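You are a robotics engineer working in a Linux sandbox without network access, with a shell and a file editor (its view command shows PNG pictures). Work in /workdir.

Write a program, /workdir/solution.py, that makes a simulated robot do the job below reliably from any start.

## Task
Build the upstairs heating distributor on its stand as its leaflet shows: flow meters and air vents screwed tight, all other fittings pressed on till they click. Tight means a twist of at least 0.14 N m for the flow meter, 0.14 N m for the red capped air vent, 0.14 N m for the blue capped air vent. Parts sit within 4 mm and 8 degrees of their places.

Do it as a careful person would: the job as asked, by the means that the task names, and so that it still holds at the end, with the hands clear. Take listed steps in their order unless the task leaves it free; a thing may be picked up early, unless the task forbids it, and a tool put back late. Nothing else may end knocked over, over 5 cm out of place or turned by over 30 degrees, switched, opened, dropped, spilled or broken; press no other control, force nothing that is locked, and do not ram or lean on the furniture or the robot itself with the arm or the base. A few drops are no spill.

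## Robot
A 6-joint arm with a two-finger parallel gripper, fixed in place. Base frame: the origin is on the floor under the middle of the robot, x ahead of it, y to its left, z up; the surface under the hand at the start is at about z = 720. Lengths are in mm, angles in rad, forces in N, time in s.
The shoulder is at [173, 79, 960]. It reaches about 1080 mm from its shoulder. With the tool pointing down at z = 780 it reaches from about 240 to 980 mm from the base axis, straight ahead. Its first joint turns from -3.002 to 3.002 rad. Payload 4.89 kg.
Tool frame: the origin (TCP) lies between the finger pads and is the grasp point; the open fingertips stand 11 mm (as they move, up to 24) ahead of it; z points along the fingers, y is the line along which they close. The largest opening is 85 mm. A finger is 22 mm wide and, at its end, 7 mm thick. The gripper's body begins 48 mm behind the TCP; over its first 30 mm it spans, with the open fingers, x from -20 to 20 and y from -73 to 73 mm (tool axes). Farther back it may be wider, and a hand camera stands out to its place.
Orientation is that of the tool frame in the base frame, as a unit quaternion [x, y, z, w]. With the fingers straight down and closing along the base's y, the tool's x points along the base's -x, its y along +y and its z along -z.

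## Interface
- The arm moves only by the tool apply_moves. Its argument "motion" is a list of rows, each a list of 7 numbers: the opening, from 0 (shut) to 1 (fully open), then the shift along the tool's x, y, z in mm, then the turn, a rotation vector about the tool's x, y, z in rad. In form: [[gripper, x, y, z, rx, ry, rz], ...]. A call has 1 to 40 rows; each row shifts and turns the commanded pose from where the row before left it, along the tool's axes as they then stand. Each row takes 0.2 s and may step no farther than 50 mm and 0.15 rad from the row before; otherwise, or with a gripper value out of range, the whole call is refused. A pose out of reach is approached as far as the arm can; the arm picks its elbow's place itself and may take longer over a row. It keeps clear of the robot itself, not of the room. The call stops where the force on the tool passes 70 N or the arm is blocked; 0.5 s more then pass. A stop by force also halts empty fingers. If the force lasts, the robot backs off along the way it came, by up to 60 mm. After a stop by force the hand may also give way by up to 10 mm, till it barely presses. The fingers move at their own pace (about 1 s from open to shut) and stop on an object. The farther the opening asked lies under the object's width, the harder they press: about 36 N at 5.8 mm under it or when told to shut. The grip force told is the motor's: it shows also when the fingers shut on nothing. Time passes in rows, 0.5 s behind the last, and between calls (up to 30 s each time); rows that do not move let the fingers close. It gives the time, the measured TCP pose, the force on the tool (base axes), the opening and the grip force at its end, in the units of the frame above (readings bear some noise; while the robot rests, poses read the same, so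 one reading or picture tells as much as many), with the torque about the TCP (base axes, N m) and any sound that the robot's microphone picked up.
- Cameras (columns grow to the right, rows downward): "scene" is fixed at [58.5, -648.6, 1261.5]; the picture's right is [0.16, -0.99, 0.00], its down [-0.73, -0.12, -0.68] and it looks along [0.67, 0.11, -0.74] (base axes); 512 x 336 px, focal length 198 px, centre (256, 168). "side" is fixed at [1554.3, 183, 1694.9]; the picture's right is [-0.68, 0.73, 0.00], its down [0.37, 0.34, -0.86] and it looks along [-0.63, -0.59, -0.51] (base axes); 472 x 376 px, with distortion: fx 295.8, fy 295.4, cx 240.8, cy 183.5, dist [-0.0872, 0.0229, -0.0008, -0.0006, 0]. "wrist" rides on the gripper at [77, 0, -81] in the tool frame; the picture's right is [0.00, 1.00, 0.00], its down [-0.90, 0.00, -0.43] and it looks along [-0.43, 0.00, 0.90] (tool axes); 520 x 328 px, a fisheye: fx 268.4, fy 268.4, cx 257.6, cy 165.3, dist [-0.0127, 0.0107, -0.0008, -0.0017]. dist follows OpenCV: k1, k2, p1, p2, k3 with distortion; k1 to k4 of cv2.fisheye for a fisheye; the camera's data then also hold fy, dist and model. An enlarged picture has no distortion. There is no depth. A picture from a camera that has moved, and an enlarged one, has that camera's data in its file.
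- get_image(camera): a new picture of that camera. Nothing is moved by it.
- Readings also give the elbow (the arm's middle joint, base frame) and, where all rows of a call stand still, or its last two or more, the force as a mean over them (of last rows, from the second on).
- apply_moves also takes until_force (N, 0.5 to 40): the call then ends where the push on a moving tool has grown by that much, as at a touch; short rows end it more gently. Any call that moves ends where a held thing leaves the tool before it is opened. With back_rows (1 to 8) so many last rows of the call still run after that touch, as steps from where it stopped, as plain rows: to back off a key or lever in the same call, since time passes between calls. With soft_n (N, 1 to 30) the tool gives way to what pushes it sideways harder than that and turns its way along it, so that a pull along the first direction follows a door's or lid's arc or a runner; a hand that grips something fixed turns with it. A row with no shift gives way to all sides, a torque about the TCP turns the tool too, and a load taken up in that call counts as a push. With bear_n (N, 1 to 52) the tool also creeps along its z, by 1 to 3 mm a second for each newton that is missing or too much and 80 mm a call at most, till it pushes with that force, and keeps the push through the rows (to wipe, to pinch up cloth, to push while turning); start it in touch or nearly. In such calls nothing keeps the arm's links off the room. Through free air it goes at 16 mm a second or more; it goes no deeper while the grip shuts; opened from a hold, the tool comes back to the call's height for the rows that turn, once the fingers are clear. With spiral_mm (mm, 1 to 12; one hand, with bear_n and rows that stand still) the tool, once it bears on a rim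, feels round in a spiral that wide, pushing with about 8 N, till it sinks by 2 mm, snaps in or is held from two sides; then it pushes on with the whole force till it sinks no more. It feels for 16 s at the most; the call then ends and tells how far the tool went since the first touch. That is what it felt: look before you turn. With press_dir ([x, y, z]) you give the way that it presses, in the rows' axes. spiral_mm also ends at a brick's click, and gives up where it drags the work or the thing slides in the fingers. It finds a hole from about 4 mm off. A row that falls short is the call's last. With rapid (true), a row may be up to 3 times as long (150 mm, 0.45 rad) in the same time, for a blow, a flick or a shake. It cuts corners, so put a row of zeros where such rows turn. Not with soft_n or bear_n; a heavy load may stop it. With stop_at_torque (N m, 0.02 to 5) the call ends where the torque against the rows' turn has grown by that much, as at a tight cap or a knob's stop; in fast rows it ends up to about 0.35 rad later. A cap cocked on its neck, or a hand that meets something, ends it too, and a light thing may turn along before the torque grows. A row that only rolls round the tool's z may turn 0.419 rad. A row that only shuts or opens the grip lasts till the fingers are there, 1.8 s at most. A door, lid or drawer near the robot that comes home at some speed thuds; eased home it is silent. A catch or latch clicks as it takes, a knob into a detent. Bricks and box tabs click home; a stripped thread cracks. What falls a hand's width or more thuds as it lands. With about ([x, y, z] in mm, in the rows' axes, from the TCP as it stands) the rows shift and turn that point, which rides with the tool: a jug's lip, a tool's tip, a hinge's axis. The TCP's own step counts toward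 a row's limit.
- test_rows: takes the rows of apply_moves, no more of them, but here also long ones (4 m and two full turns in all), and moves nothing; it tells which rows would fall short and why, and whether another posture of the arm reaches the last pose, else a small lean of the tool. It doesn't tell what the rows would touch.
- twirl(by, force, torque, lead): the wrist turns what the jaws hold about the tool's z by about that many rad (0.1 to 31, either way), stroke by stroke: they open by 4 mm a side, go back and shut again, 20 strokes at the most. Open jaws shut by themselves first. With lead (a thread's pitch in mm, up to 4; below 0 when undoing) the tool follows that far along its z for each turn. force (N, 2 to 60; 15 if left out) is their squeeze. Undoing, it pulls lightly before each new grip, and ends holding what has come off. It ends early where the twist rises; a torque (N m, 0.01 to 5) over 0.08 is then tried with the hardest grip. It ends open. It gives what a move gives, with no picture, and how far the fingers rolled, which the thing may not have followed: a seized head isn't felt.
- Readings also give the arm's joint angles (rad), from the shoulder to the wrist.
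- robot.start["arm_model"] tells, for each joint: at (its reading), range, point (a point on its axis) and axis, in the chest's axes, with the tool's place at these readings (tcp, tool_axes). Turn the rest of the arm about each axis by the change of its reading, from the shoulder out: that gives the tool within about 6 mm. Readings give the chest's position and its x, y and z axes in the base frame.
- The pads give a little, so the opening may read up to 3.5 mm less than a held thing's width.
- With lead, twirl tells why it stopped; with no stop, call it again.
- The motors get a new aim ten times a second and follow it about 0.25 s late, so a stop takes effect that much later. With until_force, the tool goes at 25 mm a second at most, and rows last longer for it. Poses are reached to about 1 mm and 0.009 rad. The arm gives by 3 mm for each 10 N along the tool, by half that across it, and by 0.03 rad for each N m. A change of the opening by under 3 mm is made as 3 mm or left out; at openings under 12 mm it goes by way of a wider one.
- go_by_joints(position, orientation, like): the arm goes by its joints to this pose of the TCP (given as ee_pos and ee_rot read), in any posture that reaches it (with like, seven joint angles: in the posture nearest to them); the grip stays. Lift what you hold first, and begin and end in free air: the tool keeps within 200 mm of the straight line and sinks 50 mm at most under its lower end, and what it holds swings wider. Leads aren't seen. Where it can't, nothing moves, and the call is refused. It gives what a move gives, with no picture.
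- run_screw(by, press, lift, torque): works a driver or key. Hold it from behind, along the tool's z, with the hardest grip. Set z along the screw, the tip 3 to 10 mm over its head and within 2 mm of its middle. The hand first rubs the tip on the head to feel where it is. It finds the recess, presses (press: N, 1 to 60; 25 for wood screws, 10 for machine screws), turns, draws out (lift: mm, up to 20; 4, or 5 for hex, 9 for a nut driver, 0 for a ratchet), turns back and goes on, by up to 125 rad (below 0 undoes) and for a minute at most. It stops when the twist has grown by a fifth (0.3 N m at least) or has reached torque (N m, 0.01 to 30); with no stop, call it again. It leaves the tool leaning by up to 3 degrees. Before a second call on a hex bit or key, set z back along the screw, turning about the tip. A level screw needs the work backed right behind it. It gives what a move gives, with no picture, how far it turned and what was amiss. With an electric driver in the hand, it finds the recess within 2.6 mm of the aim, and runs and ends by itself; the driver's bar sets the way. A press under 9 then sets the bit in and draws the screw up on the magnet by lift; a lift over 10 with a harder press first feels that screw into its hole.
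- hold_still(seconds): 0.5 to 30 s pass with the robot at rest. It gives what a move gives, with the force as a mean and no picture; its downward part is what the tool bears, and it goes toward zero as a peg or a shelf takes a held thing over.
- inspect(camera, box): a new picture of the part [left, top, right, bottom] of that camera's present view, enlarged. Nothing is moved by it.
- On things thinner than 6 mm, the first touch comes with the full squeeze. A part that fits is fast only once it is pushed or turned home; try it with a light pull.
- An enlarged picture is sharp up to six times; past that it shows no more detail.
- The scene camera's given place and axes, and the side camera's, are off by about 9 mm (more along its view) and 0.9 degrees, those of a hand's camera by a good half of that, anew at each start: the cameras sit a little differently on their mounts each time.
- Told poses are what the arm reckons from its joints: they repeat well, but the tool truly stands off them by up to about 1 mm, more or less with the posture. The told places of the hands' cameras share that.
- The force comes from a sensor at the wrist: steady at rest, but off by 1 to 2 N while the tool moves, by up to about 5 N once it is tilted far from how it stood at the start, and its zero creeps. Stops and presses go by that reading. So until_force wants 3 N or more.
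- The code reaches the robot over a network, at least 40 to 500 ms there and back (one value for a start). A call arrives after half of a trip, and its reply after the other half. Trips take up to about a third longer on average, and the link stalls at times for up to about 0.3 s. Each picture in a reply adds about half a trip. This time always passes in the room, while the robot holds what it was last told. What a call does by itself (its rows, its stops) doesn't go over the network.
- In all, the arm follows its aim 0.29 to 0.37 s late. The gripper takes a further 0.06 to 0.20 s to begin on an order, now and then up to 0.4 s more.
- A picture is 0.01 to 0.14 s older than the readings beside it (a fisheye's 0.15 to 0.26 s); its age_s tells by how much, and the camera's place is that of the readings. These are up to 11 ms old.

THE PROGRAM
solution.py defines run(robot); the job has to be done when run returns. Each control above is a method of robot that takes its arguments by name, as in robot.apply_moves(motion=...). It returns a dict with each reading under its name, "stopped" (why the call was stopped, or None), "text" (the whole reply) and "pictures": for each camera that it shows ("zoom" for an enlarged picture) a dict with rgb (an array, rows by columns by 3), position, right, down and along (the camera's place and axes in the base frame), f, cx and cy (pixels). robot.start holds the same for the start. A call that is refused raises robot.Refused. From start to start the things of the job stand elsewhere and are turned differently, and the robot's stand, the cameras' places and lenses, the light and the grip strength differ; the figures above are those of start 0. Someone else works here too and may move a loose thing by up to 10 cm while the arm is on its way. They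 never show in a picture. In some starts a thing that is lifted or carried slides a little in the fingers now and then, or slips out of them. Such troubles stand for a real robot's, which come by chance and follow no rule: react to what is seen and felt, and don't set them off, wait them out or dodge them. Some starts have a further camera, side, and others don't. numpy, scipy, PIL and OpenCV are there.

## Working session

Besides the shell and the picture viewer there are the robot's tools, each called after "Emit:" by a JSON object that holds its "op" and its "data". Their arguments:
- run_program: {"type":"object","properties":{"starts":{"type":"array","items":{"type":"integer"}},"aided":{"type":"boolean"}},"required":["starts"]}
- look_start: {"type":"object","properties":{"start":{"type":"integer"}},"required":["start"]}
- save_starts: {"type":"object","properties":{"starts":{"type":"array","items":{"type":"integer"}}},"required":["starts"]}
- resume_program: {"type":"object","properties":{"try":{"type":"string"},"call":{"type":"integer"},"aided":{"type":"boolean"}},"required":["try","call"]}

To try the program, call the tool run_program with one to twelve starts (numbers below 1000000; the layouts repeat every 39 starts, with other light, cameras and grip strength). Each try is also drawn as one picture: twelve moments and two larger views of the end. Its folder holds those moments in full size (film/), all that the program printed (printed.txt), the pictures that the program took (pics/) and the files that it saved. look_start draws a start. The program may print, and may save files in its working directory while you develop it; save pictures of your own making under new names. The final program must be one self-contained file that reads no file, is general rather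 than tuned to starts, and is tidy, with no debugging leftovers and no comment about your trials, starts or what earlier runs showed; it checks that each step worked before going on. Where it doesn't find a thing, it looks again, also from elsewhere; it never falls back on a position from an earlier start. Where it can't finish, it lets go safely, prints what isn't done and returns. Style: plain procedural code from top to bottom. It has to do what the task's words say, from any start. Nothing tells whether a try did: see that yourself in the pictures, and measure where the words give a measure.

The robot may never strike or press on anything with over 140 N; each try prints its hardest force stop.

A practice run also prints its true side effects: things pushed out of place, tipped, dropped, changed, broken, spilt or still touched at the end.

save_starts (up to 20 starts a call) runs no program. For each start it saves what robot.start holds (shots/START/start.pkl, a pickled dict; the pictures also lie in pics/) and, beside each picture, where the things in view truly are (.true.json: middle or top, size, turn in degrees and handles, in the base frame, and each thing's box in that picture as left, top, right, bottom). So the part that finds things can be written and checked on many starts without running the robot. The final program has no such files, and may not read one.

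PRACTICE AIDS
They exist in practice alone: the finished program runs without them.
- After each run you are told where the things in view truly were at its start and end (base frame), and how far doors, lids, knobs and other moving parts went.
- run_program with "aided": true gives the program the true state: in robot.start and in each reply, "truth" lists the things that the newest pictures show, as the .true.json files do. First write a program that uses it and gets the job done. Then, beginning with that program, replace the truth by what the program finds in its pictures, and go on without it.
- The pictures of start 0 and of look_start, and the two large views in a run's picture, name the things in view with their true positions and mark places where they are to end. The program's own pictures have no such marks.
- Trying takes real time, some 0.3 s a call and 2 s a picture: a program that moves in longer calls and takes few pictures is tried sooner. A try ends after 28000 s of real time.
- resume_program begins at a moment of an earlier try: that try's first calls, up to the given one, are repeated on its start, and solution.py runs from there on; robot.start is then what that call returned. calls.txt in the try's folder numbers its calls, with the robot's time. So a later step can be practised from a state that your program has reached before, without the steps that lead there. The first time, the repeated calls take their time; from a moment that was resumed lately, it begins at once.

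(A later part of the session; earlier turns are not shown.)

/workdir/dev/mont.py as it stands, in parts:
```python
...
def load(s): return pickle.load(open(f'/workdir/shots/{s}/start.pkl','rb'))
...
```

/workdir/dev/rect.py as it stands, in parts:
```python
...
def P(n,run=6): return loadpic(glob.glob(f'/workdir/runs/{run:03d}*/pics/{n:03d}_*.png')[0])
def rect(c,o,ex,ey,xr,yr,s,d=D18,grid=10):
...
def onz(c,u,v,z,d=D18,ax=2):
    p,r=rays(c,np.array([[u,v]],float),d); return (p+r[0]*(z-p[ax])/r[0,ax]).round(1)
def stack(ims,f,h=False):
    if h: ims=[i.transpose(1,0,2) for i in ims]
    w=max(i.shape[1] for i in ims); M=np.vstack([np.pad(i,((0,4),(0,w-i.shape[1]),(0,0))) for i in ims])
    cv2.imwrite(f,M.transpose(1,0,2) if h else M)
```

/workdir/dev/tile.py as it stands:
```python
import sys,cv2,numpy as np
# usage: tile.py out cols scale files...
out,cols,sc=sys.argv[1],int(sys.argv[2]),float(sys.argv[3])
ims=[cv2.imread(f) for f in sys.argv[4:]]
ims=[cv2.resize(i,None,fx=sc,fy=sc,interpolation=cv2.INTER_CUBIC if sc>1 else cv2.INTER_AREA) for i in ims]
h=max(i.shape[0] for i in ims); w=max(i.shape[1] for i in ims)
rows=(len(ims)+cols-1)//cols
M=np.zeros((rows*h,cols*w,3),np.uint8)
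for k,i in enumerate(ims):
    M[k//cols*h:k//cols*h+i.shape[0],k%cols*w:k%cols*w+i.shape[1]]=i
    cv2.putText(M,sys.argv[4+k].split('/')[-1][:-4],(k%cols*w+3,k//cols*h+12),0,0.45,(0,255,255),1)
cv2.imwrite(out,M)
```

View /workdir/view/a.png

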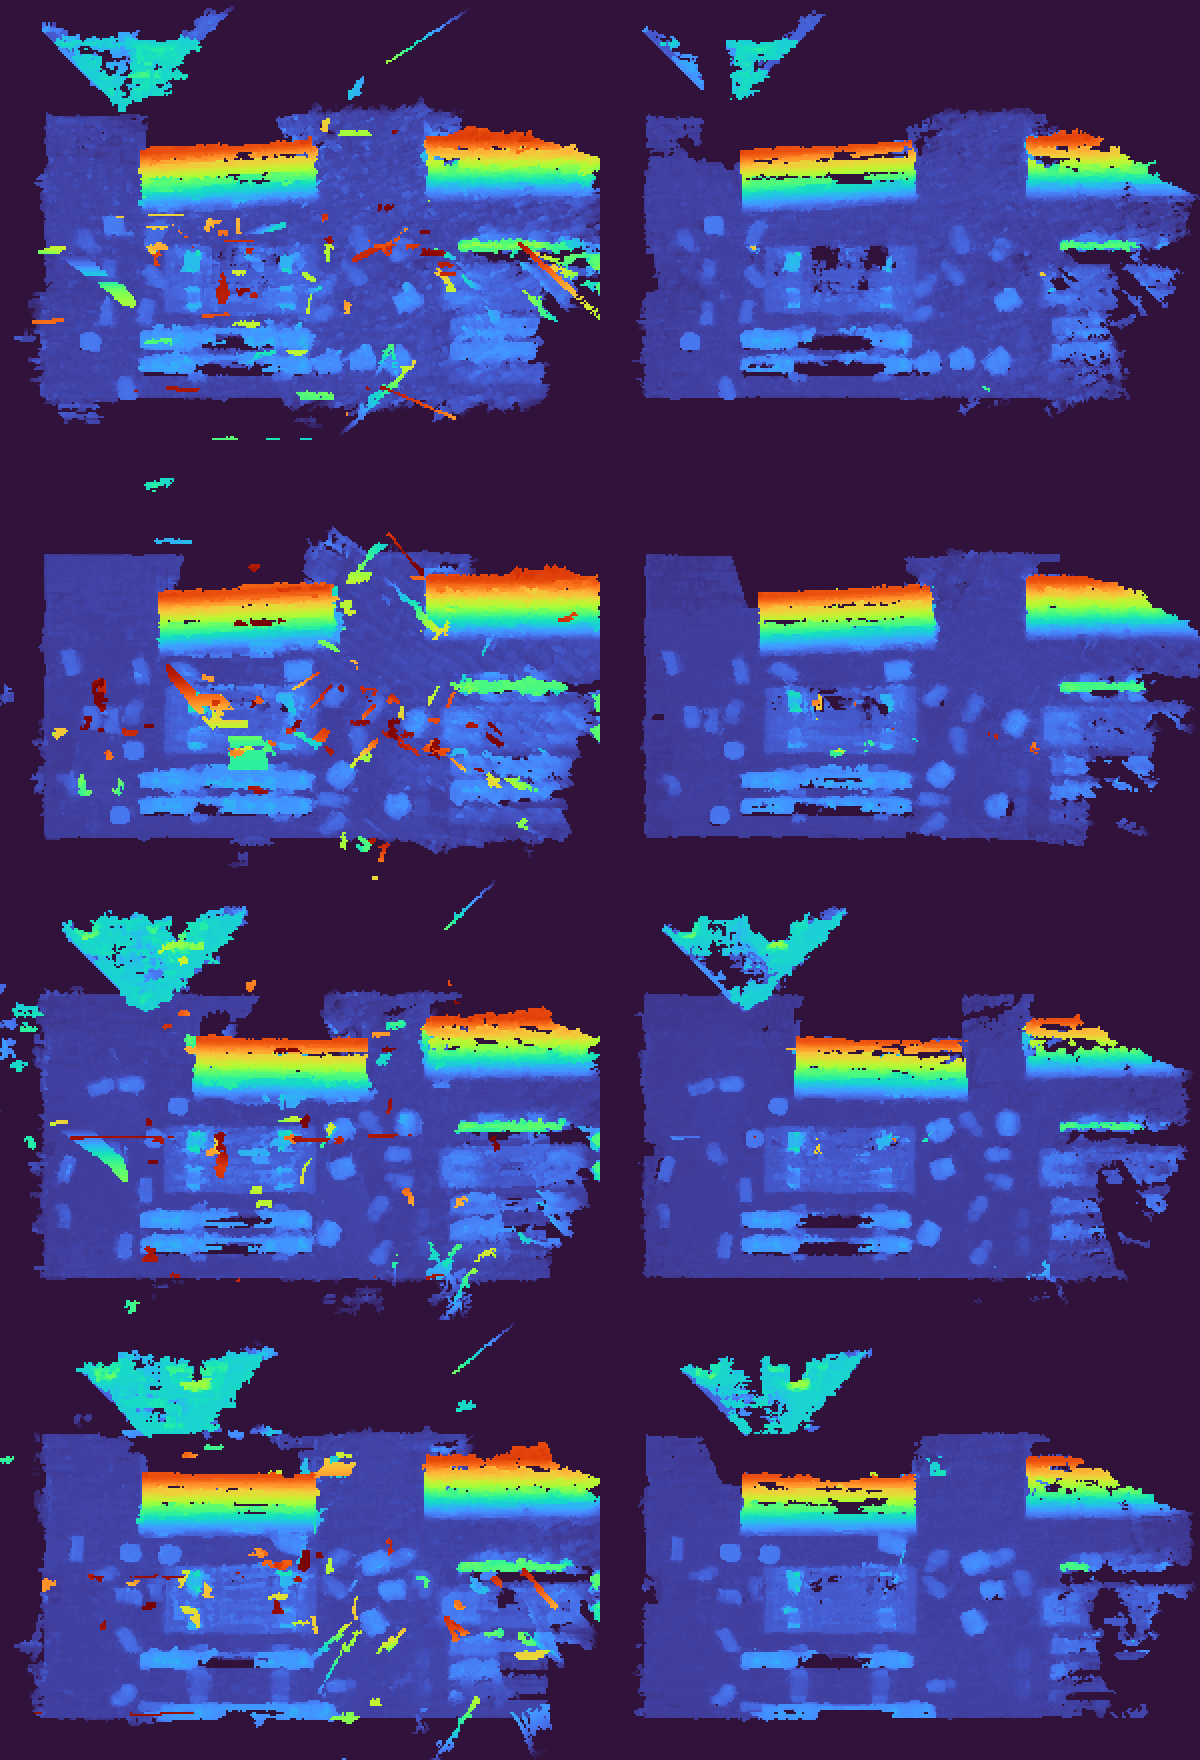

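View /workdir/view/b.png

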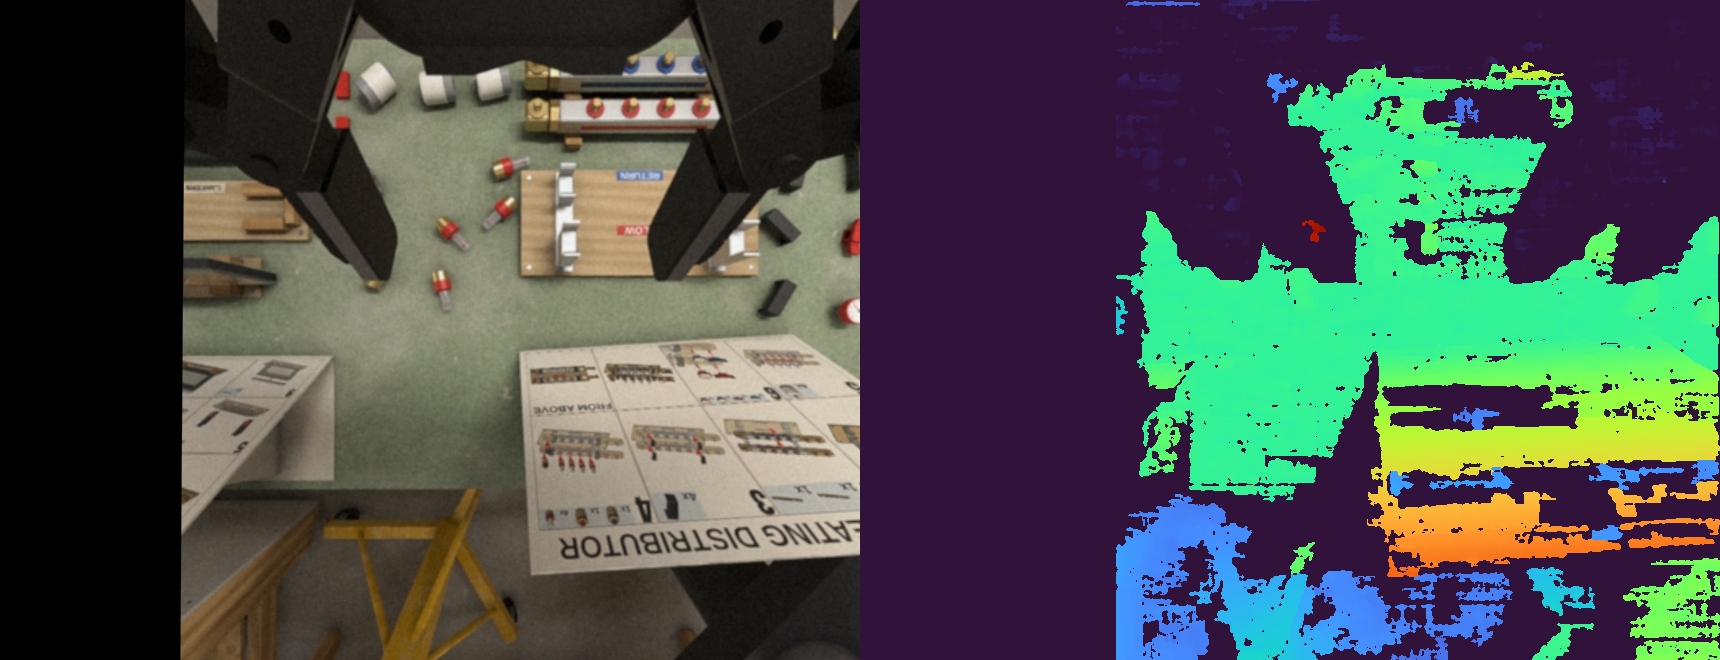

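View /workdir/runs/013_start26/film.png

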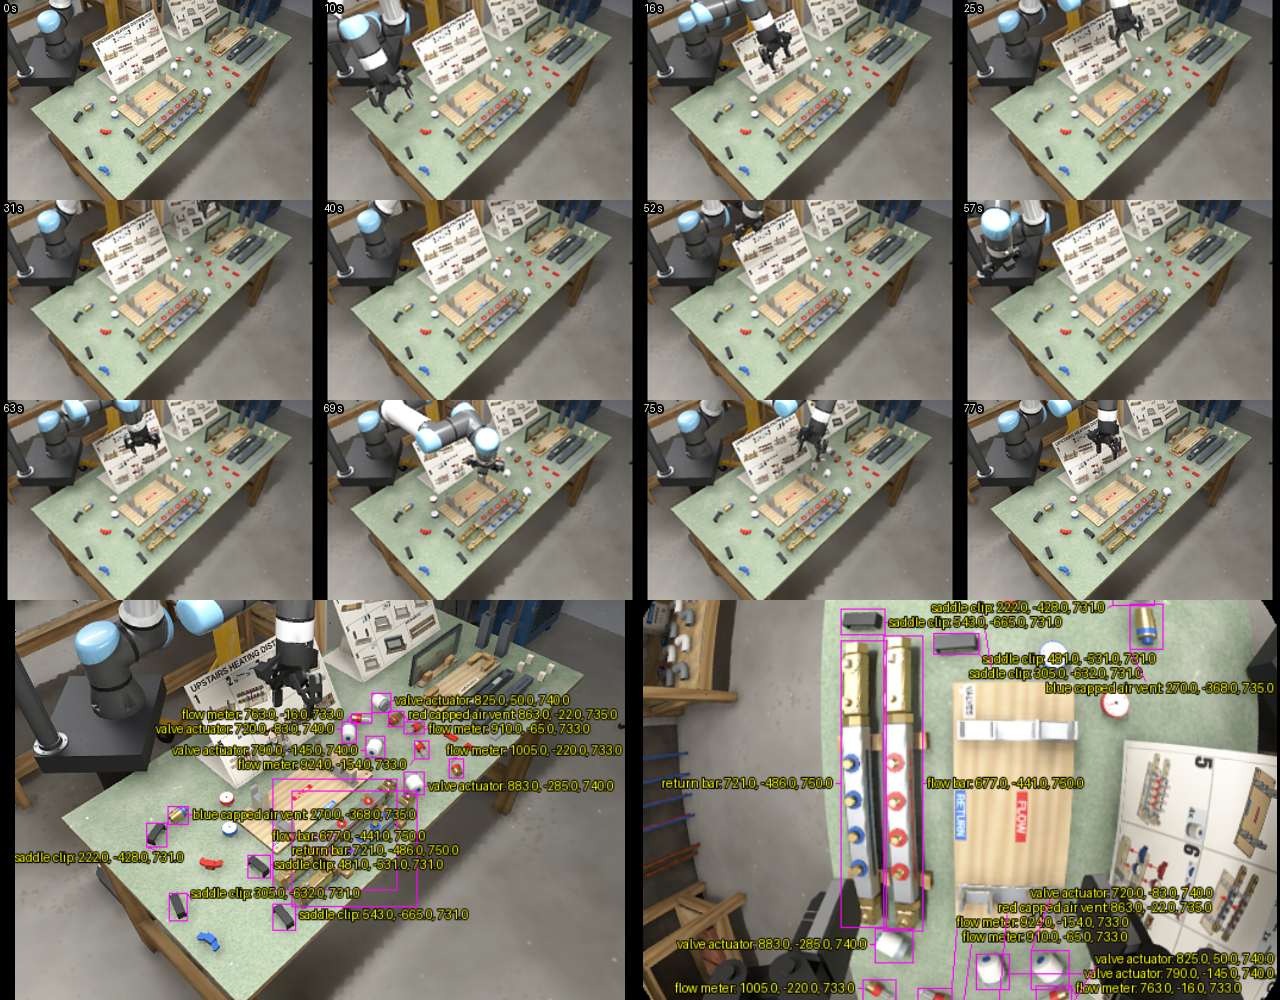

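```bash
cd /workdir; grep -n -i "handle\|thermo" runs/0*/printed.txt | cut -c1-260 | head -12; python - <<'E'
import sys,glob,json; sys.path.insert(0,'dev')
from rect import *
seen=set()
for f in glob.glob('runs/*/pics/*.true.json')+glob.glob('shots/*/pics/*.true.json'):
    for t in json.load(open(f))['things']:
        k=(t['name'],tuple(t['size']))
        if k not in seen: seen.add(k); print(f,t)
c=P(85); print(c['position'],c['along'],c['f'])
for uv in ((50,238),(110,250),(75,170),(145,180),(125,112),(185,122),(190,145),(135,355),(75,343),(150,335)): print(uv,onz(c,*uv,736))
E
```

```text
shots/3/pics/000_wrist.true.json {'name': 'flow bar', 'centre': [641.0, -547.0, 750.0], 'size': [417.0, 41.0, 58.0], 'yaw': 45.0, 'tilt': 0, 'foot_top_z': [721.0, 779.0], 'box': [-43, 67, 84, 240]}
shots/3/pics/000_wrist.true.json {'name': 'return bar', 'centre': [686.0, -592.0, 750.0], 'size': [417.0, 41.0, 58.0], 'yaw': 45.0, 'tilt': 0, 'foot_top_z': [721.0, 779.0], 'box': [-43, 100, 74, 254]}
shots/3/pics/000_wrist.true.json {'name': 'saddle clip', 'centre': [449.0, -363.0, 731.0], 'size': [20.0, 55.0, 23.0], 'yaw': 177.0, 'tilt': 0, 'foot_top_z': [720.0, 743.0], 'box': [33, 43, 70, 67]}
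shots/3/pics/000_wrist.true.json {'name': 'flow meter', 'centre': [839.0, -8.0, 733.0], 'size': [26.0, 26.0, 58.0], 'yaw': 0.0, 'tilt': 91, 'foot_top_z': [719.0, 746.0], 'box': [261, 243, 275, 271]}
shots/3/pics/000_wrist.true.json {'name': 'red capped air vent', 'centre': [521.0, -270.0, 735.0], 'size': [30.0, 30.0, 50.0], 'yaw': 137.0, 'tilt': 91, 'foot_top_z': [720.0, 750.0], 'box': [83, 75, 112, 111]}
shots/3/pics/000_wrist.true.json {'name': 'blue capped air vent', 'centre': [403.0, -673.0, 735.0], 'size': [30.0, 30.0, 50.0], 'yaw': 139.0, 'tilt': 91, 'foot_top_z': [720.0, 750.0], 'box': [-37, 54, -29, 78]}
shots/3/pics/000_wrist.true.json {'name': 'valve actuator', 'centre': [657.0, -230.0, 740.0], 'size': [40.0, 40.0, 51.0], 'yaw': -40.0, 'tilt': 91, 'foot_top_z': [719.0, 760.0], 'box': [116, 153, 149, 191]}
[648.7 149.5 951.2] [ 7.7e-03  5.0e-04 -1.0e+00] 949.2
(50, 238) [641.  100.4 736. ]
(110, 250) [643.9 114.  736. ]
(75, 170) [625.7 106.2 736. ]
(145, 180) [628.1 122.  736. ]
(125, 112) [612.6 117.6 736. ]
(185, 122) [615.  131.2 736. ]
(190, 145) [620.2 132.3 736. ]
(135, 355) [667.7 119.5 736. ]
(75, 343) [664.9 106.  736. ]
(150, 335) [663.2 123.  736. ]
```

```bash
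cd /workdir; python - <<'E'
import sys,glob,json; sys.path.insert(0,'dev')
from rect import *
c=P(85)
a=onz(c,75,170,737); b=onz(c,52,268,737); print(a,b)
ex=(b-a)/np.linalg.norm(b-a); ey=np.cross([0,0,1],ex); o=(a+b)/2
ims=[rect(c,o*[1,1,0]+[0,0,z],ex,ey,(-35,35),(-10,30),12,grid=5) for z in (737,734)]
stack(ims,'view/a.png')
for n in (90,95): 
    im=P(n)['rgb'][...,::-1]; cv2.imwrite(f'view/h{n}.png',cv2.resize(np.clip(im*1.5,0,255).astype(np.uint8),None,fx=1.6,fy=1.6,interpolation=cv2.INTER_CUBIC))
E
python dev/tile.py view/b.png 3 1 view/a.png view/h90.png view/h95.png
```

```text
[625.8 106.4 737. ] [647.8 101.1 737. ]
```

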